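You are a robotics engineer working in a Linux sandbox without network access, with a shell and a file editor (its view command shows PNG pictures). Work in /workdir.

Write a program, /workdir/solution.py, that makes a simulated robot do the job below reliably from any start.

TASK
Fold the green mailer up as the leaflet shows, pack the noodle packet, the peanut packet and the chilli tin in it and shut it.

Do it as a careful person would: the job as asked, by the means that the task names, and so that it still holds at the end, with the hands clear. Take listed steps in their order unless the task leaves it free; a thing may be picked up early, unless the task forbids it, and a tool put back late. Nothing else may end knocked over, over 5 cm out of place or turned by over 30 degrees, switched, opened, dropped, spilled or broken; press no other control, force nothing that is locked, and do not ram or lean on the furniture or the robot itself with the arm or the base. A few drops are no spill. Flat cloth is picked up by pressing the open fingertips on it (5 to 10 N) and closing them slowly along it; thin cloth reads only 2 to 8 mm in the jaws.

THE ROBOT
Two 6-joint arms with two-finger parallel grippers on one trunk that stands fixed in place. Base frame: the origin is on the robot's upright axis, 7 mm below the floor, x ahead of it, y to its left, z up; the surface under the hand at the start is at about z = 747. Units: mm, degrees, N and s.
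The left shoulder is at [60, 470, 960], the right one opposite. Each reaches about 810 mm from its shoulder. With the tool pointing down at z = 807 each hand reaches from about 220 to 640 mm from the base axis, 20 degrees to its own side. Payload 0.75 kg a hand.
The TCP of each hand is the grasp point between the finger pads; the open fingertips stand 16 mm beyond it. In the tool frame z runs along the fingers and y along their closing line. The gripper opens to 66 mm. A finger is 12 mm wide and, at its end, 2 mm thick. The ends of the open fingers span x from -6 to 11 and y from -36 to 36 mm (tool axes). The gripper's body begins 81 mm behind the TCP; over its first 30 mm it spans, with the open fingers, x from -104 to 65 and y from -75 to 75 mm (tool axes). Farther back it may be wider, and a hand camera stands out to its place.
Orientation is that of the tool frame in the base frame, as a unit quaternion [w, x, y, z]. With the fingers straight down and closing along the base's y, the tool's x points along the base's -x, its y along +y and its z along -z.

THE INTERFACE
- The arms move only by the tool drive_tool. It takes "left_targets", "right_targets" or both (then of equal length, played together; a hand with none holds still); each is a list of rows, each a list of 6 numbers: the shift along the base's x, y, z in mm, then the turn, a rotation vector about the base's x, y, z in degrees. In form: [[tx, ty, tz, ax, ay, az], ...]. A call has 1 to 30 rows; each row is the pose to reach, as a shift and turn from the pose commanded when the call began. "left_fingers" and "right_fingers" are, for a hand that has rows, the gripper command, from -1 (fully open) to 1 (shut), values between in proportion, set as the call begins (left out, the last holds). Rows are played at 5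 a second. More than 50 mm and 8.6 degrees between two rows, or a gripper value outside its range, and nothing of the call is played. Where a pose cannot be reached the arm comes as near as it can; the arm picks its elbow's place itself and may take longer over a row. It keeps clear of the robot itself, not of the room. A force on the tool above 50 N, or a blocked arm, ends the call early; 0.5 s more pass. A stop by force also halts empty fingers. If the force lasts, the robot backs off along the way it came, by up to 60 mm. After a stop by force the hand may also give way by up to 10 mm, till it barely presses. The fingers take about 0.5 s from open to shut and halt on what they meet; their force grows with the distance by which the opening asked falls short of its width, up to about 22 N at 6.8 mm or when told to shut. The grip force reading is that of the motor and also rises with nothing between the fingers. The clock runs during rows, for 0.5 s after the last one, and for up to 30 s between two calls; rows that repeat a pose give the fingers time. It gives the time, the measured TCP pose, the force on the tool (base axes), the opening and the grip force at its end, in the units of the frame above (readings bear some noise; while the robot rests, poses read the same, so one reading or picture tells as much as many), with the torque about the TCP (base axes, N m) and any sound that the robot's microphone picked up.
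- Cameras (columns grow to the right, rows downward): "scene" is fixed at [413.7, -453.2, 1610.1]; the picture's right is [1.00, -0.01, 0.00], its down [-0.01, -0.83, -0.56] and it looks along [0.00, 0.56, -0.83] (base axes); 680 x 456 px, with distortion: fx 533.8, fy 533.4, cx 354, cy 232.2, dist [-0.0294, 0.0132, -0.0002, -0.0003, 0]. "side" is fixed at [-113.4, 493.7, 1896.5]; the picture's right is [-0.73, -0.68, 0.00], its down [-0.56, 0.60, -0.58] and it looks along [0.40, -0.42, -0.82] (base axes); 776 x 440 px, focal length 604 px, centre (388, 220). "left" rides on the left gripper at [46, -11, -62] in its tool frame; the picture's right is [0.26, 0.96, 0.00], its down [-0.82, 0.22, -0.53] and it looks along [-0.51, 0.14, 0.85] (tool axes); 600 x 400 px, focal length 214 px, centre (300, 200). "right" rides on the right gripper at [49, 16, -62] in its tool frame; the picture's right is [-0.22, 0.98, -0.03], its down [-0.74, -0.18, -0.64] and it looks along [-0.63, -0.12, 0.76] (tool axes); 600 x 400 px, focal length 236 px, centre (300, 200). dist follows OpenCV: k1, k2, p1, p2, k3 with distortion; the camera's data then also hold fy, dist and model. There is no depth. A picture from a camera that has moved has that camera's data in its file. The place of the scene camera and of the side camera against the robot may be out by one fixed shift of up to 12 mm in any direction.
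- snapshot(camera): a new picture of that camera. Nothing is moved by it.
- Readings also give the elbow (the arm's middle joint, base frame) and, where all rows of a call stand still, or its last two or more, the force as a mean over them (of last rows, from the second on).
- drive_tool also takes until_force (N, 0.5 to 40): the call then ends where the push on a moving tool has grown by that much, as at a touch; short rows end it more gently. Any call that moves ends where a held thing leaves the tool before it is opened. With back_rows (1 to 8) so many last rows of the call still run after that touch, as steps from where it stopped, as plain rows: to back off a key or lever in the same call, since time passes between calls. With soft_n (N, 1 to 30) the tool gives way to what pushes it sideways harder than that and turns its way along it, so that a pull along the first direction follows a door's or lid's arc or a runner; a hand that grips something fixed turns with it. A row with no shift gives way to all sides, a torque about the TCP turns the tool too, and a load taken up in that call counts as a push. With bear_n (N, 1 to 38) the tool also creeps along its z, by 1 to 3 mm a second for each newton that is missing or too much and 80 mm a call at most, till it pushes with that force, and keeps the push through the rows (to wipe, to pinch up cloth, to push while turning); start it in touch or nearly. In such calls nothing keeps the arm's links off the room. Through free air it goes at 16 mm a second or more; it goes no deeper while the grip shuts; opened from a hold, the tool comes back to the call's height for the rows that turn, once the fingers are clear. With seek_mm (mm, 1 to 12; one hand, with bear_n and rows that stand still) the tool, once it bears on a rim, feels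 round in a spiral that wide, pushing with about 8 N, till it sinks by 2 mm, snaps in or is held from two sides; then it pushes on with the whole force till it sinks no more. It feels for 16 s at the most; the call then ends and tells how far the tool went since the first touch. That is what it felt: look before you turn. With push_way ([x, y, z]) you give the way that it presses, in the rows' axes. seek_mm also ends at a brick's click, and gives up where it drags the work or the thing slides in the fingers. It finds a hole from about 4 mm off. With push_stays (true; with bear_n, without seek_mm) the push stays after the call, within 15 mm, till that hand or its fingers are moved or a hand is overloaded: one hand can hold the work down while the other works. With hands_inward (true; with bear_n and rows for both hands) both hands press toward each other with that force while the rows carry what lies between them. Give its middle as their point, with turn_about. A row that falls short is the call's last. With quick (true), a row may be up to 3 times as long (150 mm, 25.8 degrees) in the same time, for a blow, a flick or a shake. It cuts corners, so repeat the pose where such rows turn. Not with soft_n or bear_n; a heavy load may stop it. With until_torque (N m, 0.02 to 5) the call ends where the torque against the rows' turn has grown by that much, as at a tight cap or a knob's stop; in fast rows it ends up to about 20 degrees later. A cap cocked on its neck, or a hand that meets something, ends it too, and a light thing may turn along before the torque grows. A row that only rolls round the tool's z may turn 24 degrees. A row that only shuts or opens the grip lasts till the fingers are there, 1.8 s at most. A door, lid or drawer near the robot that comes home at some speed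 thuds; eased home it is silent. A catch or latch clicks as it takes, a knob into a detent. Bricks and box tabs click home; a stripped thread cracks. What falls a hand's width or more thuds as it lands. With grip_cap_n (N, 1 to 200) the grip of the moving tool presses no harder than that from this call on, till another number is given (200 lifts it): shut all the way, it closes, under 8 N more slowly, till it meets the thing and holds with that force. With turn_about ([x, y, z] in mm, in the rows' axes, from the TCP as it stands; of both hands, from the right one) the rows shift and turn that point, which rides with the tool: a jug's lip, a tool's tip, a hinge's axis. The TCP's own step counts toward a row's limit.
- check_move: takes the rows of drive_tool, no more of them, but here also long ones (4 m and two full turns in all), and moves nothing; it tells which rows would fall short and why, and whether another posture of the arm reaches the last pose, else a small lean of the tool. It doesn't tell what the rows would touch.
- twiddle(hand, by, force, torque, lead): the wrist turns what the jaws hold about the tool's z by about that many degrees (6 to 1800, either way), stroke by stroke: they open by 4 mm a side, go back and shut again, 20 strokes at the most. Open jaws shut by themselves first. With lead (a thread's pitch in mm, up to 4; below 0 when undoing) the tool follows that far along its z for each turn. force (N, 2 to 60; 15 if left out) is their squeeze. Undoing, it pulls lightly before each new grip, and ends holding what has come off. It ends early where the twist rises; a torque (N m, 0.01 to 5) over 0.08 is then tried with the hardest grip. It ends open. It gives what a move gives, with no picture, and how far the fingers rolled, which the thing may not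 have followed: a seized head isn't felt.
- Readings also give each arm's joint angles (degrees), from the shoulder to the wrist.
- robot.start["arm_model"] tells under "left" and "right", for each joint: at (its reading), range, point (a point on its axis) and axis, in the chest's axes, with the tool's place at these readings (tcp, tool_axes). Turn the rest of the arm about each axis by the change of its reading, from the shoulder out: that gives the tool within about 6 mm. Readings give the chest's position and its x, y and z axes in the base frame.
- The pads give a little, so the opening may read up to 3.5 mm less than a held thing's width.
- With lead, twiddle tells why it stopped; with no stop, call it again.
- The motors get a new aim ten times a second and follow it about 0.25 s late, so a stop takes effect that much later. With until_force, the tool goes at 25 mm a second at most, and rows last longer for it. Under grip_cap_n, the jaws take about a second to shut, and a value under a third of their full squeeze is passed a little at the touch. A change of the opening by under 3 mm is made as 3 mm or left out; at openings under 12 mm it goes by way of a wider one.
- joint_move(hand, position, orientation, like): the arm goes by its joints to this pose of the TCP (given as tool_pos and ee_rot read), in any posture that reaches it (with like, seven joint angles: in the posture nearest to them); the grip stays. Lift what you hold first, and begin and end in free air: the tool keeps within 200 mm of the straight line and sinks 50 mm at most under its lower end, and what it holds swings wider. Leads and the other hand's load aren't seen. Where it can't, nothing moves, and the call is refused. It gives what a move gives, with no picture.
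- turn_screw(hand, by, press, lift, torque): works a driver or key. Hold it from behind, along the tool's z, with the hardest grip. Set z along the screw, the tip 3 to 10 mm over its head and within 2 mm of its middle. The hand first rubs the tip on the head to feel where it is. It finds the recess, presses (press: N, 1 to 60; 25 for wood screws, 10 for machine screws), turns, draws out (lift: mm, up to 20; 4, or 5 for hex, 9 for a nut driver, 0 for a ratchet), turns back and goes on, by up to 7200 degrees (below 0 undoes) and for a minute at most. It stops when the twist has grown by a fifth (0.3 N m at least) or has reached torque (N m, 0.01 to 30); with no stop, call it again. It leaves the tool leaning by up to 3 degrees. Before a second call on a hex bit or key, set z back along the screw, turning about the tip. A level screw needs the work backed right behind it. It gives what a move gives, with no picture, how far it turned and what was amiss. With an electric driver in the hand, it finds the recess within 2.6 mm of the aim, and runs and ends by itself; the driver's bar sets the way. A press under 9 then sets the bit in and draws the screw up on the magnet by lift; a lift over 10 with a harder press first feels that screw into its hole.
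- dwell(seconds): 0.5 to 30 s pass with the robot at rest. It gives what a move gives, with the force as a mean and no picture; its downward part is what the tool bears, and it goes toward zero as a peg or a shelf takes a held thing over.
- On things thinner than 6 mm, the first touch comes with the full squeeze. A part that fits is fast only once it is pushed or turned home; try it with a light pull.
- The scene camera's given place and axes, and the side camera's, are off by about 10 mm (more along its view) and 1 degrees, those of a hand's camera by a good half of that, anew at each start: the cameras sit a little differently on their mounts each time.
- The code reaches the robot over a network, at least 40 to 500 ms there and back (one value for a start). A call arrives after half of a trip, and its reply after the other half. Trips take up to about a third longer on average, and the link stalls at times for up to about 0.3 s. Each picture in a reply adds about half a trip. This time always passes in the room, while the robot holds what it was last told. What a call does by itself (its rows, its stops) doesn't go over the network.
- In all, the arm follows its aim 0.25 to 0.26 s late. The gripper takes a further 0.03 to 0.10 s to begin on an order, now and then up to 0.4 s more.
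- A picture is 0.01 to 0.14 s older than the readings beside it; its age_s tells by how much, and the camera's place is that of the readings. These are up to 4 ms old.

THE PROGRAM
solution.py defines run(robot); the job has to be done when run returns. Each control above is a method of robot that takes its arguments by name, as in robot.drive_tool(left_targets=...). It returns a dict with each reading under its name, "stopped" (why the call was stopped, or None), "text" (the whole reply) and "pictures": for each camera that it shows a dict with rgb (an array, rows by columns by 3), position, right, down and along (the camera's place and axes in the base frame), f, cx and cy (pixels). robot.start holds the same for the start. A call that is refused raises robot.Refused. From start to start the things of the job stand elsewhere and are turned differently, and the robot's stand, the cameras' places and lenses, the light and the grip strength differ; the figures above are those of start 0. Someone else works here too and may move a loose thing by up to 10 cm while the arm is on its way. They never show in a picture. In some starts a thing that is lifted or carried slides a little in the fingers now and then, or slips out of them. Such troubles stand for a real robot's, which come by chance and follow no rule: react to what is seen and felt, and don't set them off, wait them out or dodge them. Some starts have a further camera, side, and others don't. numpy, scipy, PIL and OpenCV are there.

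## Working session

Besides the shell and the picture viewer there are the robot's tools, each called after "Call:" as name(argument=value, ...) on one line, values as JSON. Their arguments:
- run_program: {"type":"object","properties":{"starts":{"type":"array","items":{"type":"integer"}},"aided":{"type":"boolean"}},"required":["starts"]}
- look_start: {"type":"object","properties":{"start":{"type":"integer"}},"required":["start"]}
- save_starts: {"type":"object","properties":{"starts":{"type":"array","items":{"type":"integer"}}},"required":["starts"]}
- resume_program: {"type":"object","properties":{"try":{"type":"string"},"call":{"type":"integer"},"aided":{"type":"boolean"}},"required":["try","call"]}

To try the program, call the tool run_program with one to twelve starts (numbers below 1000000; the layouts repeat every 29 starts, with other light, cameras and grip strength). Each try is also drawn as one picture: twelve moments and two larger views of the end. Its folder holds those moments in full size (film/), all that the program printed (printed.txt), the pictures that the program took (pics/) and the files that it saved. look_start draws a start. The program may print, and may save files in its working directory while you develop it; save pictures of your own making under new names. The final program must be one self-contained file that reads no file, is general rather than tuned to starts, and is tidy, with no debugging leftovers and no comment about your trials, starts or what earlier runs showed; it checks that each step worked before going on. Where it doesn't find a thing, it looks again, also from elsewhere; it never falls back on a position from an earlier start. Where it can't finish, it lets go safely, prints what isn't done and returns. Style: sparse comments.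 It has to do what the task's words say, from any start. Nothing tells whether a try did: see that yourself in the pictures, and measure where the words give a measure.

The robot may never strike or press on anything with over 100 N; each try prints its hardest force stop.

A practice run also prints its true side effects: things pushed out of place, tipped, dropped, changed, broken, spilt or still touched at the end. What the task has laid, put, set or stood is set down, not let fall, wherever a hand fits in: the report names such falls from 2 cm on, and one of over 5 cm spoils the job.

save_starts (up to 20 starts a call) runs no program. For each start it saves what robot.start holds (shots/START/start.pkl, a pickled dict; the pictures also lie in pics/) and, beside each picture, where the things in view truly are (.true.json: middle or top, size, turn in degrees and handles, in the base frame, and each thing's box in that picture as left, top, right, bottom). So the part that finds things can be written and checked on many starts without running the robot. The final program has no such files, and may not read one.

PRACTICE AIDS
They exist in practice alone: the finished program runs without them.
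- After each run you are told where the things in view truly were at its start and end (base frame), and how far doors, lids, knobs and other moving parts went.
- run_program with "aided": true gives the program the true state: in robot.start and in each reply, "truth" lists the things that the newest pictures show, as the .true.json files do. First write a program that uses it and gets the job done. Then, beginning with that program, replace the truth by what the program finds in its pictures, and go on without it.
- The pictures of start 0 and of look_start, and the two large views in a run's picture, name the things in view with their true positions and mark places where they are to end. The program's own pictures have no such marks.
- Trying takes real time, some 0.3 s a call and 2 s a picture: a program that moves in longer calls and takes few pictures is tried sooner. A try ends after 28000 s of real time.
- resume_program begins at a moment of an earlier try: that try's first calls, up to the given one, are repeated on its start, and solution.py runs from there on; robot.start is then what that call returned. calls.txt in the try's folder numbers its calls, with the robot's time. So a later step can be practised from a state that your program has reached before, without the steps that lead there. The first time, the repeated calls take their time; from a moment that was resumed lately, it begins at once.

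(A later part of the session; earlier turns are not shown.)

```bash
cd /workdir && cat src/5_cell.py
```

```text
# ---------------------------------------------------------------- looking and getting about

def key_poses(moves):
    """A few poses that stand for the moves, as arrays."""
    kept = moves[0].poses[:1]
    for move in moves:
        for pose in move.poses:
            if norm(pose.p - kept[-1].p) + 2 * norm(logm(pose.R.T @ kept[-1].R)) > (4 if pose is move.poses[-1] else 24):
                kept += between(kept[-1], pose, 60, 16)
    return Pose(np.array([pose.p for pose in kept]), np.array([pose.R for pose in kept]))


class Cell(Body):
    """The robot with what it has seen on the table."""

    def __init__(self, robot):
        super().__init__(robot)
        self.cameras = {name: Camera(self.arms.get(name)) for name in robot.start["pictures"]}
        self.first = {name: View(self.cameras[name], data) for name, data in robot.start["pictures"].items()}
        self.fixed = [name for name in self.cameras if name not in self.arms]
        self.mailer = None
        self.table = None
        self.blocks = {"platform": PLATFORM, "mast": MAST}
        self.sightings = {}
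        self.margin = 45
        self.rng = np.random.default_rng(0)

    def snapshot(self, name):
        return self.robot.snapshot(camera=name)["pictures"][name]

    def view(self, name):
        view = View(self.cameras[name], self.snapshot(name))
        for arm in self.arms.values():
            if arm.side != name:
                view.hide(*arm.balls(arm.q))
        return view

    def gauge(self, side):
        """A function of postures that gives the arm's balls and their gaps to table, other arm, card and things."""
        arm, other, card = self.arms[side], self.arms[OTHER[side]], self.mailer.cloud()
        raised, (others, sizes) = cKDTree(card[card[:, 2] > self.mailer["z"] + 6]), other.balls(other.q)

        def gaps(q, width=None):
            middles, radii = arm.balls(q, width)
            distances = [np.minimum(middles[..., 2] - self.mailer["z"] - CLUTTER, -SPACE.distance(middles)),
                         (cdist(middles.reshape(-1, 3), others) - sizes).min(1).reshape(middles.shape[:-1]),
                         raised.query(middles, distance_upper_bound=120)[0].clip(0, 120) - CARD]
            return middles, np.stack(distances + [b.distance(middles) for b in self.blocks.values()], -1) - radii[:, None]
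        return gaps

    def waypoint(self, arm, ends):
        """A random posture: one of the ends drawn back, or a scattered mix of both."""
        if self.rng.random() < 0.4:
            q = ends[self.rng.integers(2)]
            p, R, _ = arm.tip_at(q)
            away = self.rng.random(3) ** 2 @ [250 * Z, -120 * R[:, 2], 150 * SIGN[arm.side] * Y]
            q = min(arm.postures(p + away, R), key=lambda near: norm(near - q))
        else:
            shares = self.rng.uniform(-0.5, 1.5, 2).clip(0, 1).repeat(3)
            q = ends[0] + shares * (ends[1] - ends[0]) + self.rng.normal(size=6) * self.rng.uniform(3, 35)
        q = q.clip(arm.chain.low + 8, arm.chain.high - 8)
        x, y, z = arm.chain.fk(q)[0]
        return q if 120 < x < 720 and abs(y) < 580 and z < 1200 and q[2] < 160 else self.waypoint(arm, ends)

    def route(self, side, goal, direct=True):
        """Postures that lead to the goal clear of everything; near either end its own gaps are enough."""
        arm, gaps = self.arms[side], self.gauge(side)
        ends = [gaps(q) for q in (arm.q, goal)]

        def advance(a, b):
            q = np.linspace(a, b, int(np.abs(b - a) @ [0.5, 0.5, 0.4, 0.2, 0.2, 0.1]) + 3)
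            middles, gap = gaps(q)
            need = np.min([g - 4 + 0.2 * norm(middles - m)[..., None] for m, g in ends], 0)
            free = (gap >= np.minimum(need, self.margin)).all((1, 2))
            return b if free.all() else q[int(0.7 * free.argmin())]

        def shortened(path):
            if len(path) == 1:
                return []
            k = next(k for k in range(len(path) - 1, 0, -1) if k == 1 or advance(path[0], path[k]) is path[k])
            return [path[k]] + shortened(path[k:])

        if direct and advance(arm.q, goal) is goal:
            return [goal]
        trees, found = ([[arm.q]], [[goal]]), []
        for i in range(600):
            target, paths = self.waypoint(arm, (arm.q, goal)), {}
            for k in (i % 2, 1 - i % 2):
                paths[k] = min(trees[k], key=lambda path: norm(path[-1] - target))
                reached, target = target, advance(paths[k][-1], target)
                if norm(target - paths[k][-1]) > 3:
                    trees[k].append(paths[k] + [target])
            if reached is target:
                path = paths[0] + [target] + paths[1][::-1]
                found.append(shortened(path) if direct else path[1:2] + shortened(path[1:]))
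            if found and i > 40:
                return min(found, key=lambda path: np.sum(norm(np.diff([arm.q] + path, axis=0)) + 40))
        raise Stuck(f"the {side} arm has no free way")

    def travel(self, side, goal, tries=3):
        arm = self.arms[side]
        try:
            stops = self.route(side, goal, tries == 3)
            while stops:
                tips = arm.chain.fk(np.linspace(arm.q_aim, stops[0], 9))[0]
                if norm(tips - np.linspace(tips[0], tips[-1], 9)).max() > 130 or tips[:, 2].min() < tips[::8, 2].min() - 25:
                    stops.insert(0, (arm.q_aim + stops[0]) / 2)
                else:
                    self.swing(side, stops.pop(0))
        except Stuck:
            if tries == 1:
                raise
            self.travel(side, goal, tries - 1)

    def park(self, side):
        q = self.arms[side].postures(np.array([340, 440 * SIGN[side], 960]), ori(0, 0, 0))
        q = q[np.abs(q[:, 3]).argmin()]
        if norm(q - self.arms[side].q) > 5:
            self.travel(side, q)

    def viewpoints(self, side, target, heights, slant, aside=(14, 14), count=900):
        """Free postures in which a hand's camera has the target in the part of its picture beside the fingers."""
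        arm, view = self.arms[side], self.first[side]
        tip = arm.tip_at(view.q)
        at = target + np.c_[self.rng.uniform(-slant, slant, (count, 2)), np.ones(count)] * self.rng.uniform(*heights, (count, 1))
        along = unit(target - at)
        right = unit(np.cross(self.rng.normal(size=(count, 3)), along))
        R = np.stack([right, np.cross(along, right), along], 2) @ rot(X, -self.rng.uniform(*aside, count)) @ view.R.T @ tip.R
        q, room = arm.ease((at + R @ tip.R.T @ (tip.p - view.p))[:, None], R[:, None])
        q = q[(room > 12) & (R[:, 2, 2] < -0.35) & (np.abs(q[..., 0, 0]) < 95), 0]
        middles, gaps = self.gauge(side)(q)
        p, R = arm.chain.fk(q)[:2]
        lens = (p + R @ arm.lens)[:, None]
        behind_arm = np.sum(unit(middles[:, -9:] - lens) * unit(target - lens), 2).max(1) > cos(55)
        return q[(gaps.min((1, 2)) > self.margin) & ~behind_arm]

    def telling_postures(self, side, count):
        """The postures whose pictures of the blank tell most about an arm's joint offsets."""
        arm, view = self.arms[side], self.first[side]
        middle = self.mailer.to_base(touch((50, 20 * SIGN[side], 0), np.eye(3))).p
        postures = self.viewpoints(side, middle, (140, 300), 0.8)
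        p, R, points, axes = arm.chain.fk(postures + arm.offset)
        lens, own = (p + R @ arm.lens)[:, None], np.swapaxes(R, 1, 2)
        blank = np.broadcast_to(self.mailer.twists()[:4], (len(p), 4, 6))
        T = np.concatenate([twist(axes, points), slide(own), twist(own, lens), blank], 1)
        blur = (norm(lens - middle)[..., None] / 220) ** 1.5
        J = np.concatenate([T[..., :3] / 0.003, (T[..., 3:] + np.cross(T[..., :3], lens)) / blur], 2)
        gains, known, chosen = J @ np.swapaxes(J, 1, 2), np.diag(np.r_[view.camera.spread, 9, 9, 9, 2] ** -2.0), []
        for _ in range(min(count, len(p))):
            worth = np.linalg.slogdet(known + gains)[1]
            worth[chosen] = -np.inf
            chosen.append(worth.argmax())
            known = known + gains[chosen[-1]]
        return list(postures[chosen])

    def first_sight(self, views):
        """Finds the blank, the leaflet and the board, and corrects the cameras roughly."""
        fixed = [view for view in views if not view.camera.arm]
        self.mailer = find_blank(fixed, TABLE) or find_blank(views, TABLE) or self.mailer
        if not self.mailer:
            raise Stuck("the mailer is not in sight")
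        frames = self.mailer.frames()
        for view in views:
            def cover(offset):
                view.camera.fix[:6] = offset
                view.place()
                return view.cover(*frames)
            if view.camera.arm:
                cover(climb(cover, view.camera.fix[:6].copy(), [0, 0, 0, 4, 4, 4], 3))
        self.adjust(views, (20, 12, 8, 5, 3, 3))

    def adjust(self, views, reaches):
        spread = np.r_[30, 30, 8, 5, np.zeros(len(STATE) - 4)]
        agree = fit(views, self.mailer, spread, reaches, self.cameras.values())[0]
        wide = [view for view in views if view.p[2] > self.mailer["z"] + 300]
        for name, find in (("leaflet", find_leaflet), ("board", find_board)):
            block = find(wide, self.mailer["z"] - CARD / 2)
            if block:
                self.blocks[name] = block
        return agree

    def calibrate(self):
        """Learns the errors of arms and cameras from pictures of the flat blank."""
        views = list(self.first.values())
        self.first_sight(views)
        self.park("left")
        for _ in range(3):
            for side in ("right", "left"):
                arm, postures = self.arms[side], self.telling_postures(side, 8)
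                while postures:
                    postures.sort(key=lambda q: norm(q - arm.q))
                    self.travel(side, postures.pop(0))
                    views.append(self.view(side))
                self.park(side)
            before = self.mailer.cloud()
            last = self.look()
            if norm(self.mailer.cloud() - before).max() < 4:
                break
            views = last
        if np.median(self.adjust(views + last, (30, 20, 12, 8, 5, 3, 3))) < 60 or not {"leaflet", "board"} <= set(self.blocks):
            raise Stuck("the cameras do not show the table well enough")
        self.seek(GOODS, GOODS)
        self.survey()

    def survey(self):
        """Notes how near the table surely comes, from the board on it and the blank, which may jut over its edge."""
        board, y = self.blocks["board"], np.arange(-900, 901, 30)
        corners = oblong(*2 * board.half[:2]) @ board.R[:2, :2].T + board.middle[:2]
        lying = np.vstack([self.mailer.cloud()[:, :2] + (30, 0), corners - (10, 0)])
        self.table = y, (lying[:, :1] + 0.1 * np.abs(lying[:, 1:] - y)).min(0)
        self.margin = 22

    def overhang(self, points):
        return np.interp(points[..., 1], *self.table) - points[..., 0]

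    def step_back(self, side):
        """Takes a hand to where it sees the mailer well and hides little of it."""
        arm, middle = self.arms[side], self.mailer.state[:3] + 50 * Z
        postures = self.viewpoints(side, middle, (220, 320), 1.1)
        balls, cost = arm.balls(postures)[0] - middle, norm(postures - arm.q)
        for name in self.fixed:
            cost += 2 * (220 - norm(np.cross(balls, unit(self.first[name].p - middle))).min(1)).clip(0)
        self.travel(side, postures[cost.argmin()]) if len(postures) else self.park(side)

    def look(self, *creases):
        """Finds the mailer again, and measures the named creases and the walls that still spring."""
        high = [side for side, arm in self.arms.items() if arm.pose().p[2] > self.mailer["z"] + 150]
        views = [self.view(name) for name in self.fixed + high]
        seen, share, doubt = locate(views, self.mailer, creases)
        if doubt > 1 or share < 0.75:
            views += [self.view(side) for side in SIGN if side not in high]
            seen, share, _ = locate(views, self.mailer, creases)
        for enough in (0.72, 0.62, 0.55):
            if share < enough:
                seen, share = max((seen, share), locate(views, self.mailer, creases, self.rng)[:2], key=lambda k: k[1])
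        if share < 0.5:
            raise Stuck("the mailer does not look as it should")
        self.mailer.state[:] = seen.state
        return views

    def spot(self, view, good, middle, reach, least):
        """Looks for a good on table, board and the mailer's floor; where it was before, half the likeness will do."""
        grid = np.insert(level_grid(middle[:2] - reach, middle[:2] + reach, 2), 2, self.mailer["z"] - CARD / 2, 2)
        grid[..., 2] += THICK + BOARD * (self.blocks["board"].distance(grid) < 0) + CARD * self.mailer.holds(grid)
        block, score = find_good(view, good, grid, 2)
        before = self.sightings.get(good.name)
        if score > (least / 2 if before and norm(before.middle - block.middle) < 6 else least):
            self.blocks[good.name] = self.sightings[good.name] = block

    def seek(self, needed, goods):
        """Looks for the goods with the left hand's camera, from above the board and on toward the mailer."""
        for good in goods:
            self.blocks.pop(good.name, None)
        board = self.blocks["board"]
        ends = board.half[:2].max() * board.R[:, board.half[:2].argmax()] / 2
        targets = [board.middle + k for k in (0, ends, -ends, (self.mailer.state[:3] - board.middle) / 2)]
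        targets = [self.sightings.get(goods[0].name, board).middle, *targets, self.mailer.state[:3]]
        for (slant, least), target in product(((0.45, 0.8), (0.9, 0.6), (0.45, 0.36)), targets):
            postures = self.viewpoints("left", target, (210, 290), slant, (0, 18))[:25]
            if len(postures):
                self.travel("left", postures[norm(postures - self.arms["left"].q).argmin()])
                view = self.view("left")
                for good in goods:
                    self.spot(view, good, target, 280, least if good in needed and good.name not in self.blocks else 0.8)
            if all(good.name in self.blocks for good in needed):
                return
        raise Stuck(f"the {next(good.name for good in needed if good.name not in self.blocks)} is not in sight")
```

```bash
cd /workdir && ls; ls src tools dev; cat tools/build.py; cat src/7* 2>/dev/null; ls runs | tail -15; cat tools/log.py
```

```text
dev
mk
pics
runs
shots
solution.py
src
start0
tools
view
dev:
__pycache__
exp.py
fold.py
geo.py
kin.py
lab.py
lib0.py
motion.py
prog.py
shut_ok.py
steps.py
t.py
tail.py
vis.py

src:
1_arms.py
2_model.py
3_sight.py
4_moves.py
5_cell.py
6_job.py

tools:
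backest.py
board.py
build.py
bundle0.py
calib1.py
calib2.py
call.py
dry.py
ed.py
first.py
fseq.py
grip.py
layouts.py
leaf0.py
log.py
lookbench.py
looks.py
low.py
map.py
mock.py
montage.py
picks.py
prise.py
prisef.py
raw.py
rect.py
rollend.py
rollseq.py
sag.py
seat.py
series.py
spot.py
st.py
stiff.py
stiff2.py
sweep.py
tab.py
tops.py
views.py
wallbench.py
walls.py
zoom.py
import glob,sys
parts=[open(f).read().rstrip('\n') for f in sorted(glob.glob('/workdir/src/[0-9]*.py'))]
code='\n\n\n'.join(parts)+'\n'
open('/workdir/dev/prog.py','w').write(code)
if len(sys.argv)>1:
    tail='' if sys.argv[1]=='final' else '\n\n'+'\n'.join(sys.argv[2:])+'\n'+open('/workdir/dev/tail.py').read()
    open('/workdir/solution.py','w').write(code+tail)
157_start8
158_start2
159_start25
160_start2
160_start25
160_start37
160_start42
160_start45
160_start52
160_start57
160_start58
160_start59
160_start61
160_start65
160_start68
"""tools/log.py RUN [from] [to] [level]: level 0 = headings, prints and crease looks; 1 = + lines with truth news; 2 = all"""
import sys,glob,re
a=sys.argv[1:]+[None]*3
for d in sorted(glob.glob(f'/workdir/runs/{a[0]}' + ('' if '_' in a[0] else '_*'))):
    lo,hi,lv=int(a[1] or 0),int(a[2] or 9999),int(a[3] or 0);n=0;out=[]
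    for l in open(d+'/log.txt'):
        m=re.match(r'#(\d+) \d+s +(.*)',l)
        if m:n=int(m[1]);l=m[2]
        l=l.strip()
        if not lo<=n<=hi:continue
        e=re.search(r'err\((.*?)\)',l);bad=e and max(abs(float(x)) for x in e[1].split(','))>2
        if lv==0:
            if l.startswith('look'):
                k=re.findall(r'\S+:\S+/\S+',l)
                if k or bad:out.append(f"#{n} "+' '.join(k+[e[0]]*bool(bad)))
            elif l.startswith(('PRINT','!','RES')) or not m and not l.startswith(('scene','side','left','right')):out.append(f'#{n} '+l[:130])
        elif lv==2 or '=' in l or bad or l[0].isupper() or l[0]=='!' or ':' in l or not m:
            out.append(f'{n} '+re.sub(r' (d|err)\(-?[01],-?[01],-?[01],-?[01]\)','',l)[:170])
    print(d.split('/')[-1],(' | ' if lv==0 else '\n').join(out))
```

```bash
cd /workdir && cat dev/tail.py; python3 tools/log.py 160_start37 620 780 1 | cut -c1-200 | head -90
```

```text
import glob as _glob, pickle as _pickle, time as _time, traceback as _tb, sys as _sys
np.set_printoptions(precision=0, suppress=True, linewidth=200)
_NAMES = {'front wall': 'front', 'back wall': 'back', 'lid': 'lid', 'tuck flap': 'tuck'}
for _a in SIGN:
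    for _k, _v in {'outer wall': 'outer', 'wall top': 'top', 'inner wall': 'inner', 'front ear': 'front ear', 'back ear': 'back ear', 'lid wing': 'wing'}.items():
        _NAMES[_a + ' ' + _k] = _a + ' ' + _v
_short = lambda k: k.replace('left ', 'L').replace('right ', 'R').replace('front ear', 'fe').replace('back ear', 'be')
_i = lambda v: ','.join('%.0f' % x for x in np.ravel(v)).replace('-0,', '0,')
_log = open('log.txt', 'w', buffering=1)
_print = print
def print(*a):
    _print(str(a[0])[:150]); _log.write('PRINT ' + str(a[0]) + '\n')
def _pack(o):
    if isinstance(o, Block): return ('Block', tuple(o))
    if isinstance(o, Pose): return ('Pose', tuple(o))
    if isinstance(o, Mailer): return ('Mailer', o.state.copy())
    if isinstance(o, dict): return ('dict', {k: _pack(v) for k, v in o.items()})
    return ('', _pickle.loads(_pickle.dumps(o)))
def _unpack(t):
    k, v = t
    return Block(*v) if k == 'Block' else Pose(*v) if k == 'Pose' else Mailer(v) if k == 'Mailer' else {a: _unpack(b) for a, b in v.items()} if k == 'dict' else v
class Dev(Job):
    n0 = 0; t = 0; M = None; bias = np.zeros(4)
    def __init__(s, robot):
        s.A = {}; s.shown = {}; s.things = {}; s.saved = []
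        super().__init__(robot); s.truth(robot.start)
    def n(s): return s.robot._n - 1 + s.n0
    def truth(s, r):
        s.t = r.get('time_s', s.t)
        for t in r.get('truth') or []:
            if t['name'] == 'green mailer': s.M = np.r_[t['centre'], (t['yaw'] + 270) % 360 - 180, t['tilt']]
            elif t['name'][13:] in _NAMES and 'now' in t: s.A[_NAMES[t['name'][13:]]] = t['now']
            elif 'mailer' not in t['name']: s.things[t['name'][:6]] = np.r_[t['centre'], t.get('yaw', 0), t.get('tilt', 0)]
    def news(s):
        o = ''
        for k, v in [('M', s.M), *s.A.items(), *[t for t in s.things.items() if len(t[0]) < 7 and (s.M is None or norm(t[1][:2] - s.M[:2]) > 60 or len(s.arms['left'].carried))]]:
            if v is not None and np.abs(v - s.shown.get(k, 0)).max() >= 2: s.shown[k] = v; o += f' {_short(k)}={_i(v)}'
        return o
    def say(s, text):
        _log.write(f'#{s.n()} {s.t:.0f}s {text}{s.news()}\n')
        if s.mailer and text[0] not in '!?':
            with open('spots.pkl', 'ab') as f: _pickle.dump((s.n(), s.dump()), f)
    def peek(s):
        for c in s.cameras: s.view(c)
        s.say('PEEK ' + ' '.join(f'{_short(k)}:{s.A[k]:.0f}' for k in ('front', 'back', 'left top', 'right top') if k in s.A))
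    def take(s, r):
        s.truth(r); super().take(r)
        if r.get('heard') or r.get('stopped'): s.say(f"! {r.get('heard') or ''} {r.get('stopped') or ''}")
        odd = [l for l in r['text'].split('\n') if not re.match(r'(left_|right_|head pan|time_s|chest|truth|heard|stops so far|\w+ joints allow|$)', l)]
        if odd and not r.get('stopped') and odd != s.__dict__.get('odd'): s.odd = odd; s.say('? ' + ' / '.join(odd)[:400])
        return r
    def snapshot(s, name):
        r = s.robot.snapshot(camera=name); s.truth(r); v = r['pictures'][name]
        if globals().get('KEEP', 1):
            d = dict(r['pictures'][name]); d['rgb'] = cv2.imencode('.png', np.asarray(d['rgb'], np.uint8))[1]
            with open('views.pkl', 'ab') as f:
                _pickle.dump(dict(n=s.n(), name=name, data=d, q={h: a.q for h, a in s.arms.items()}, w={h: a.width for h, a in s.arms.items()}, fix={k: c.fix.copy() for k, c in s.cameras.items()}, cast=s.cameras[name].cast,
                                  state=s.mailer and s.mailer.state.copy(), M=s.M, A=dict(s.A), things=dict(s.things)), f)
        return v
    def hand(s, h):
        a = s.arms[h]; p = s.mailer.from_base(a.pose()).p; R = rot(Z, -s.mailer['yaw'])
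        return f"{h[0]}({_i(p)}) e({_i(p - s.mailer.from_base(a.aim()).p)}) L({_i(R @ a.load())}) w{a.width:.0f}" + (f" F{a.felt:.0f}" if a.felt > 30 else "")
    def res(s, k=""):
        s.view("scene"); s.say(f"RES {k} " + " ".join("%.1f" % s.A.get(n, 0) for n in ("front", "back", "left outer", "left top", "left inner")))
    def play(s, *a, **k):
        if _sys.exc_info()[0] is s.robot.Refused: s.n0 -= 1; s.say('! refused')
        return super().play(*a, **k)
    def act(s, side, move):
        try: return super().act(side, move)
        finally: s.say('  ' + s.hand(side))
    def travel(s, side, goal, *a, **k):
        n = s.n(); super().travel(side, goal, *a, **k); s.say(f'  go{s.n() - n} ' + s.hand(side))
    def look(s, *c, **k):
        b = s.mailer.state[:4].copy(); r = super().look(*c, **k); m = s.mailer.state[:4]
        s.say(f"look ({_i(m)}) d({_i(m - b)})" + (f" err({_i(m - s.M[:4] - s.bias)})" if s.M is not None else '') + ''.join(f" {_short(k)}:{s.mailer[k]:.0f}/{s.A.get(k, np.nan):.0f}" for k in c + tuple(k for k in ('front', 'back') if k not in c and abs(s.mailer[k] - s.A.get(k, np.nan)) > 2.5))); return r
    def crease(s, fold, *a, **k): s.say(f'CREASE {fold.name}'); return super().crease(fold, *a, **k)
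    def best_place(s, *a, **k):
        r = super().best_place(*a, **k); r is None or s.say(f'PLACE ({_i(r)})'); return r
    def spot(s, view, good, *a):
        global find_good
        f = find_good; got = []; find_good = lambda *k: got.append(f(*k)) or got[0]
        try: super().spot(view, good, *a)
        finally: find_good = f
        b, score = got[0]; t = s.things.get(good.name[:6])
        s.say(f"spot {good.name[:6]} ({_i(b.middle)}) {score:.2f}" + ('' if t is None else f" err({_i(b.middle - t[:3] - s.bias[:3])},{(atan2(b.R[1, 0], b.R[0, 0]) - t[3] + 90) % 180 - 90:.0f})"))
    def calibrate(s):
        super().calibrate()
        if s.M is not None: s.bias = s.mailer.state[:4] - s.M[:4]
        s.say('CAL bias ' + ' '.join('%.1f' % x for x in s.bias) + ''.join(f"\n   {k} " + ' '.join('%.1f' % x for x in c.fix[0 if c.arm else 6:]) for k, c in s.cameras.items()))
    def dump(s):
        own = {k: _pack(v) for k, v in s.__dict__.items() if k not in ('robot', 'arms', 'cameras', 'saved', 'n0', 'first')}
        return own, {h: {k: _pack(v) for k, v in a.__dict__.items() if k not in ('chain', 'offset')} for h, a in s.arms.items()}, {k: {a: _pack(b) for a, b in c.__dict__.items() if a != 'arm'} for k, c in s.cameras.items()}
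    def load(s, d):
        s.__dict__.update({k: _unpack(v) for k, v in d[0].items()})
        for h, a in s.arms.items(): a.__dict__.update({k: _unpack(v) for k, v in d[1][h].items()})
        for k, c in s.cameras.items():
            c.fix[:] = d[2][k]['fix'][1]; c.__dict__.update({a: _unpack(b) for a, b in d[2][k].items() if a != 'fix'})
        for v in s.first.values(): v.place()
def run(robot):
    t0 = _time.time(); marks = {}; first = 0; resume = globals().get('RESUME')
    if resume:
        best = 1e9
        for d in _glob.glob(f'/workdir/runs/{resume[0]}{"" if "_" in resume[0] else "_*"}'):
            with open(d + '/spots.pkl', 'rb') as f:
                while f.peek(1):
                    k = _pickle.load(f)
                    e = sum(norm(k[1][1][h]['q'][1] - np.array(robot.start[h + '_joint angles'])[JOINTS]) + abs(k[1][1][h]['width'][1] - robot.start[h + '_width']) / 5 for h in SIGN) + abs(k[1][0]['t'][1] - robot.start['time_s']) / 10
                    if e <= best: best, folder, spot = e, d, k
        start, marks = _pickle.load(open(folder + '/marks.pkl', 'rb'))
        now, robot.start, first = robot.start, start, resume[1]
        marks[first] = spot; _log.write(f'#{spot[0]} 0s RESUMED {folder[14:]} off {best:.1f}\n')
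    if not resume and globals().get('NOSIDE') and round(robot.start['left_tool_pos'][0] * 10) % 2:
        robot.start['pictures'].pop('side', None); print('no side camera')
    job = Dev(robot)
    if resume:
        job.load(marks[first][1]); job.n0 = marks[first][0] - job.n()
        if not isinstance(job.table, tuple): job.table = (np.array([-900, 900]), np.full(2, job.table[:, 0].min() - 5))
        if 'push' not in job.__dict__ and job.holder: job.push = job.arms[job.holder].push
        marks = {k: v for k, v in marks.items() if k <= first}
    try:
        for i, (name, step) in list(enumerate(job.steps()))[first:globals().get('LAST', 99) + 1]:
            marks[i] = job.n(), job.dump(); _pickle.dump((robot.start, marks), open('marks.pkl', 'wb'))
            job.say(f'STEP {i} {name}'); globals().get('TRY', lambda j: step())(job)
            if 'TRY' in globals(): break
        marks[i + 1] = job.n(), job.dump(); _pickle.dump((robot.start, marks), open('marks.pkl', 'wb'))
    except Stuck as e: print(f'STUCK step {i}: {e}')
    except Exception: _log.write(_tb.format_exc()); _print(_tb.format_exc()[-500:])
    if 'LAST' not in globals() and 'TRY' not in globals():
        try: job.clear_hands()
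        except Exception: _log.write(_tb.format_exc())
    print(f"marks {' '.join(f'{k}:{v[0]}' for k, v in marks.items())} sim {job.t:.0f} real {_time.time() - t0:.0f}")
160_start37 623 STEP 6 packing the goods
623 PLACE (551,27,746,-8)
625 r(0,-93,28) e(1,0,-2) L(1,1,-13) w8 M=544,22,747,-8,0 noodle=463,143,764,-157,0 peanut=434,241,763,-9,0 chilli=369,302,763,-154,0
627 r(-2,-90,30) e(1,0,2) L(-7,-7,5) w8 M=545,21,749,-8,1 Rtop=79 Rinner=101
628 r(-24,-120,110) e(3,-2,-1) L(-1,0,1) w28 M=545,21,747,-8,0
631 go1 l(-274,113,219) e(0,-1,0) L(0,0,1) w66 small =405,237,750,23,0
632 spot chilli (377,304,753) 0.66 err(0,0,-9,-26)
632 spot peanut (447,244,753) 1.06 err(5,1,-9,1)
632 spot noodle (475,144,753) 1.18 err(4,-1,-10,-2)
634 spot chilli (379,310,753) 0.46 err(2,6,-9,-26)
634 spot peanut (469,190,753) 0.58 err(27,-53,-9,33)
634 spot noodle (475,144,753) 1.22 err(4,-1,-10,-2)
636 spot chilli (379,310,753) 0.72 err(2,6,-9,-26)
636 spot peanut (403,118,762) 0.40 err(-39,-125,-0,-55)
636 spot noodle (477,146,753) 0.99 err(6,1,-10,1)
638 spot chilli (379,312,753) 1.21 err(1,8,-9,-26)
638 spot peanut (445,246,753) 1.05 err(2,3,-9,1)
638 spot noodle (533,290,753) 0.49 err(61,145,-10,67)
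643 spot chilli (376,303,753) 1.36 err(-1,-1,-9,-26)
652 PRINT packing the chilli tin: the fingers lost their hold
656 spot chilli (376,305,753) 1.30 err(0,1,-9,-26)
656 spot peanut (442,245,753) 0.77 err(1,2,-9,-3)
656 spot noodle (470,139,753) 0.66 err(-1,-6,-10,4)
661 spot chilli (376,305,753) 1.39 err(0,1,-9,-26)
670 PRINT packing the chilli tin: the fingers lost their hold
674 spot chilli (376,305,753) 1.37 err(-2,1,-9,-26)
674 spot peanut (376,351,753) 0.47 err(-67,108,-9,29)
674 spot noodle (544,305,753) 0.56 err(72,161,-10,70)
679 spot chilli (378,305,753) 1.38 err(-1,1,-9,-26)
682 l(-210,257,9) e(0,0,4) L(7,-2,-15) w60 noodle=466,142,764,-157,0 peanut=437,240,763,-9,0 chilli=372,301,763,-154,0 small =408,236,750,23,0
688 PRINT packing the chilli tin: the fingers lost their hold
692 spot chilli (378,305,753) 1.36 err(-2,2,-9,-26)
692 spot peanut (378,353,753) 0.49 err(-68,111,-9,29)
692 spot noodle (548,307,753) 0.55 err(73,163,-10,67)
697 spot chilli (379,304,753) 1.38 err(0,1,-9,-26)
700 l(-212,255,9) e(-1,2,3) L(5,-2,-12) w55 M=547,17,747,-8,0 noodle=469,140,764,-158,0 peanut=441,238,763,-9,0 small =412,234,750,23,0
701 l(-210,254,81) e(1,1,1) L(0,0,1) w33 chilli=370,302,763,-155,0
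701 PRINT packing the chilli tin: the fingers lost their hold
705 spot chilli (377,306,753) 1.41 err(-1,2,-9,-25)
705 spot peanut (449,242,753) 1.13 err(0,2,-9,-3)
705 spot noodle (479,140,753) 0.63 err(2,-2,-10,2)
710 spot chilli (379,304,753) 1.37 err(0,0,-9,-25)
713 l(-215,257,9) e(-2,0,4) L(5,-1,-14) w57 M=549,15,747,-8,0 peanut=443,237,763,-10,0 small =414,234,750,22,0
714 PRINT packing the chilli tin: the fingers lost their hold
718 spot chilli (379,304,753) 1.30 err(0,0,-9,-25)
718 spot peanut (351,334,753) 0.49 err(-101,95,-9,34)
718 spot noodle (615,366,753) 0.64 err(136,225,-10,-19)
723 spot chilli (378,305,753) 1.38 err(0,1,-9,-25)
726 l(-216,260,9) e(0,0,4) L(4,-1,-10) w50 M=551,11,747,-8,0 noodle=475,136,764,-159,0 peanut=449,235,763,-11,0 small =420,232,750,21,0
727 l(-216,259,78) e(0,0,-2) L(0,0,1) w50 chilli=369,301,832,-154,0
729 go2 l(-6,-33,120) e(-1,0,2) L(-3,2,1) w50 chilli=533,-15,874,113,14
732 l(-6,-33,120) e(0,-1,2) L(4,-3,-2) w50 chilli=538,-20,874,113,14
733 l(3,-38,16) e(-1,0,1) L(-10,8,6) w50 chilli=547,-25,769,113,16
734 l(3,-38,19) e(-1,-1,3) L(3,-2,-2) w60 chilli=547,-27,758,112,0
738 spot peanut (455,240,753) 1.18 err(-2,3,-9,-1)
738 spot noodle (589,158,753) 0.63 err(106,20,-10,-21)
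743 spot peanut (458,238,753) 0.88 err(0,1,-9,-1)
746 l(-123,213,8) e(2,5,3) L(-1,-2,-3) w42 M=552,8,747,-8,0 noodle=475,132,764,-159,0 peanut=451,241,763,-8,0 small =421,228,750,21,0
747 l(-128,208,80) e(-2,0,-1) L(-4,2,5) w42 peanut=446,236,834,-9,0
749 go2 l(-5,28,119) e(-1,1,1) L(-1,0,0) w42 peanut=543,41,873,-7,4 chilli=548,-31,758,113,0
752 l(-3,28,119) e(1,1,1) L(7,-4,-2) w42 peanut=546,36,873,-7,4
753 l(4,28,10) e(-2,1,-2) L(5,-3,-2) w42 peanut=554,35,764,-7,4
754 l(6,27,11) e(0,0,-1) L(0,0,-1) w52 peanut=554,35,758,-7,0
758 spot noodle (485,140,753) 1.05 err(2,6,-10,3)
763 spot noodle (490,137,753) 1.01 err(6,3,-10,0)
766 l(-88,115,9) e(2,0,4) L(1,-1,-6) w39 M=553,6,747,-8,0 small =423,226,750,21,0
767 l(-91,117,80) e(-2,2,-0) L(2,-2,-1) w39 noodle=473,134,835,-158,1
769 go2 l(-1,1,126) e(2,-2,8) L(-24,18,7) w39 noodle=550,11,883,82,18 peanut=555,33,758,-8,0
771 look (563,8,746,-8) d(2,-2,0,0) noodle=549,13,876,82,17
772 l(-4,4,119) e(-1,1,1) L(-8,6,3) w39 noodle=549,13,865,82,17
773 l(4,-4,36) e(0,0,3) L(-2,2,-0) w39 noodle=555,6,791,82,19
774 l(4,-3,35) e(0,0,2) L(1,0,-1) w49 noodle=556,6,777,81,1 chilli=548,-33,758,112,0
775 STEP 7 folding the lid's flaps
775 CREASE left wing
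```

```bash
cd /workdir && python3 tools/log.py 160_start37 639 728 2 | grep -v spot | cut -c1-160; grep CAL -A4 runs/160_start37/log.txt; cat tools/picks.py; grep -n "TIN\|PEANUTS\|NOODLES" src/3_sight.py
```

```text
160_start37 641 look (553,23,746,-8)
642 go1 l(-215,254,87) e(-1,0,-1) L(1,0,-0) w66
644 l(-216,254,28) e(-2,0,0) L(1,0,-3) w66
645 l(-213,254,9) e(1,0,3) L(5,-2,-8) w65
646 l(-212,254,9) e(2,0,4) L(3,-1,-9) w60
647 l(-213,253,81) e(1,-1,1) L(1,0,-3) w43
649 go2 l(-5,-32,120) e(0,0,2) L(-3,2,1) w0
651 look (554,23,746,-8)
652 l(-4,-32,121) e(1,0,3) L(-3,2,0) w0
652 PRINT packing the chilli tin: the fingers lost their hold
653 l(-6,-32,168) e(-2,0,-13) L(-14,11,9) w30
654 l(-5,-32,165) e(1,0,-3) L(7,-6,-3) w66
655 go1 l(-194,292,183) e(0,-1,1) L(2,0,-2) w66
659 look (552,23,746,-8)
660 go1 l(-215,247,87) e(0,0,-1) L(-1,1,2) w66
662 l(-213,255,27) e(0,0,-0) L(0,0,3) w66
663 l(-213,256,9) e(0,0,4) L(6,-2,-7) w66
664 l(-213,257,9) e(-1,1,4) L(5,-1,-13) w62
665 l(-213,255,80) e(-1,-1,0) L(1,0,0) w43
667 go2 l(-7,-34,121) e(-2,-1,3) L(1,0,-1) w0
669 look (554,23,746,-8)
670 l(-6,-34,121) e(-1,-2,3) L(-2,2,0) w0
670 PRINT packing the chilli tin: the fingers lost their hold
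671 l(-8,-33,171) e(-2,1,-10) L(-13,10,8) w30
672 l(-8,-32,169) e(0,1,-2) L(-1,0,1) w66
673 go1 l(-166,278,153) e(0,0,-0) L(-1,0,-1) w66
677 look (552,23,746,-7) d(-2,0,0,0)
678 go1 l(-215,245,88) e(0,0,1) L(2,-1,-2) w66
680 l(-210,258,26) e(-1,1,-1) L(0,0,2) w66
681 l(-209,256,9) e(0,0,4) L(7,-2,-12) w66
682 l(-210,257,9) e(0,0,4) L(7,-2,-15) w60 noodle=466,142,764,-157,0 peanut=437,240,763,-9,0 chilli=372,301,763,-154,0 small =408,236,750,23,0
683 l(-209,257,81) e(0,1,1) L(0,0,4) w40
685 go2 l(-6,-34,121) e(-1,-1,3) L(-6,4,2) w0
687 look (554,22,746,-8) d(2,-1,0,-0)
688 l(-6,-33,120) e(0,-1,2) L(0,0,-1) w0
688 PRINT packing the chilli tin: the fingers lost their hold
689 l(-5,-34,177) e(1,-1,-3) L(0,1,1) w30
690 l(-4,-34,177) e(1,0,1) L(-3,2,1) w66
691 go1 l(-161,294,180) e(0,1,-0) L(1,-1,-1) w66
695 look (552,24,746,-8) d(-2,2,0,-0) err(-1,2,0,0)
696 go1 l(-213,243,88) e(0,0,0) L(3,-1,-4) w66
698 l(-212,254,27) e(-1,1,-0) L(0,0,1) w66
699 l(-212,254,9) e(-1,1,4) L(4,-1,-5) w66
700 l(-212,255,9) e(-1,2,3) L(5,-2,-12) w55 M=547,17,747,-8,0 noodle=469,140,764,-158,0 peanut=441,238,763,-9,0 small =412,234,750,23,0
701 l(-210,254,81) e(1,1,1) L(0,0,1) w33 chilli=370,302,763,-155,0
701 PRINT packing the chilli tin: the fingers lost their hold
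702 l(-208,254,139) e(3,0,-2) L(-3,1,5) w43
703 l(-206,254,137) e(2,1,-2) L(0,-1,-2) w66
704 go1 l(-206,217,178) e(0,1,-1) L(0,0,-1) w66
708 look (555,20,746,-8) d(2,-4,0,0)
709 go1 l(-218,249,86) e(-1,0,-1) L(1,0,-3) w66
711 l(-215,257,27) e(-2,0,0) L(-2,1,0) w66
712 l(-213,257,9) e(0,-1,4) L(4,-1,-10) w66
713 l(-215,257,9) e(-2,0,4) L(5,-1,-14) w57 M=549,15,747,-8,0 peanut=443,237,763,-10,0 small =414,234,750,22,0
714 l(-215,257,81) e(-1,0,1) L(1,0,3) w34
714 PRINT packing the chilli tin: the fingers lost their hold
715 l(-215,258,142) e(0,1,1) L(-1,0,4) w44
716 l(-214,259,143) e(1,1,1) L(1,-1,-2) w66
717 go1 l(-221,273,144) e(0,0,-0) L(0,0,1) w66
721 look (555,18,746,-8) d(0,-2,0,-0) err(-2,1,0,0)
722 go1 l(-215,247,87) e(-1,0,-0) L(-1,0,1) w66
724 l(-217,260,28) e(-1,1,0) L(1,-1,-2) w66
725 l(-215,260,9) e(0,0,4) L(3,-1,-5) w66
726 l(-216,260,9) e(0,0,4) L(4,-1,-10) w50 M=551,11,747,-8,0 noodle=475,136,764,-159,0 peanut=449,235,763,-11,0 small =420,232,750,21,0
727 l(-216,259,78) e(0,0,-2) L(0,0,1) w50 chilli=369,301,832,-154,0
#50 71s CAL bias 8.5 2.0 -0.7 -0.3
   scene -14.8 -2.5 -8.2 0.2 -0.9 0.3
   right -1.0 -0.1 0.0 3.0 -2.4 -4.0 2.3 4.1 1.0 -0.2 0.5 0.1
   left 1.3 0.3 0.1 -4.1 -2.9 2.2 3.1 1.9 0.5 -0.1 -0.1 -0.2
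#50 71s STEP 1 raising the back wall
import sys,glob,re
for r in sys.argv[1:]:
  for d in sorted(glob.glob(f'/workdir/runs/{r}'+('' if '_' in r else '_*'))):
    L=open(d+'/log.txt').read()
    if 'STEP 6' not in L:continue
    L=L.split('STEP 6')[1].split('STEP 7')[0].split('\n');o=[];H=[];sp=''
    for l in L:
        m=re.search(r'spot (\w)\w+ \(.*?\) \S+ err\((.*?)\)',l)
        if m:sp=m[1]+'('+m[2]+')'
        m=re.match(r'#\d+ \d+s +l\((.*?)\) e\((.*?)\).* w(\d+)',l)
        if m:
            H.append((int(m[1].split(',')[2]),int(m[3]),m[2]))
            if len(H)>2 and H[-3][0]<30 and H[-2][0]<30 and H[-1][0]>70 and H[-3][1]>H[-2][1]+5:o.append(f'{sp} {H[-3][1]}>{H[-2][1]}>{H[-1][1]} z{H[-2][0]}')
    print(d.split('/')[-1].replace('_start',':'),' | '.join(o))
295:PEANUTS = Good("peanut packet", oblong(66, 44), range(0, 180, 4), lambda r, b: np.minimum(b - 0.35, b + r) / 0.3)
296:TIN = Good("chilli tin", 24 * rot(Z, np.arange(0, 360, 10))[:, :2, 0], [0], lambda r, b: (-r - 0.35 * b - 0.25) / 0.1)
297:NOODLES = Good("noodle packet", oblong(96, 42), range(0, 180, 3), lambda r, b: (0.2 - np.hypot(0.7 * r, b)) / 0.08)
```

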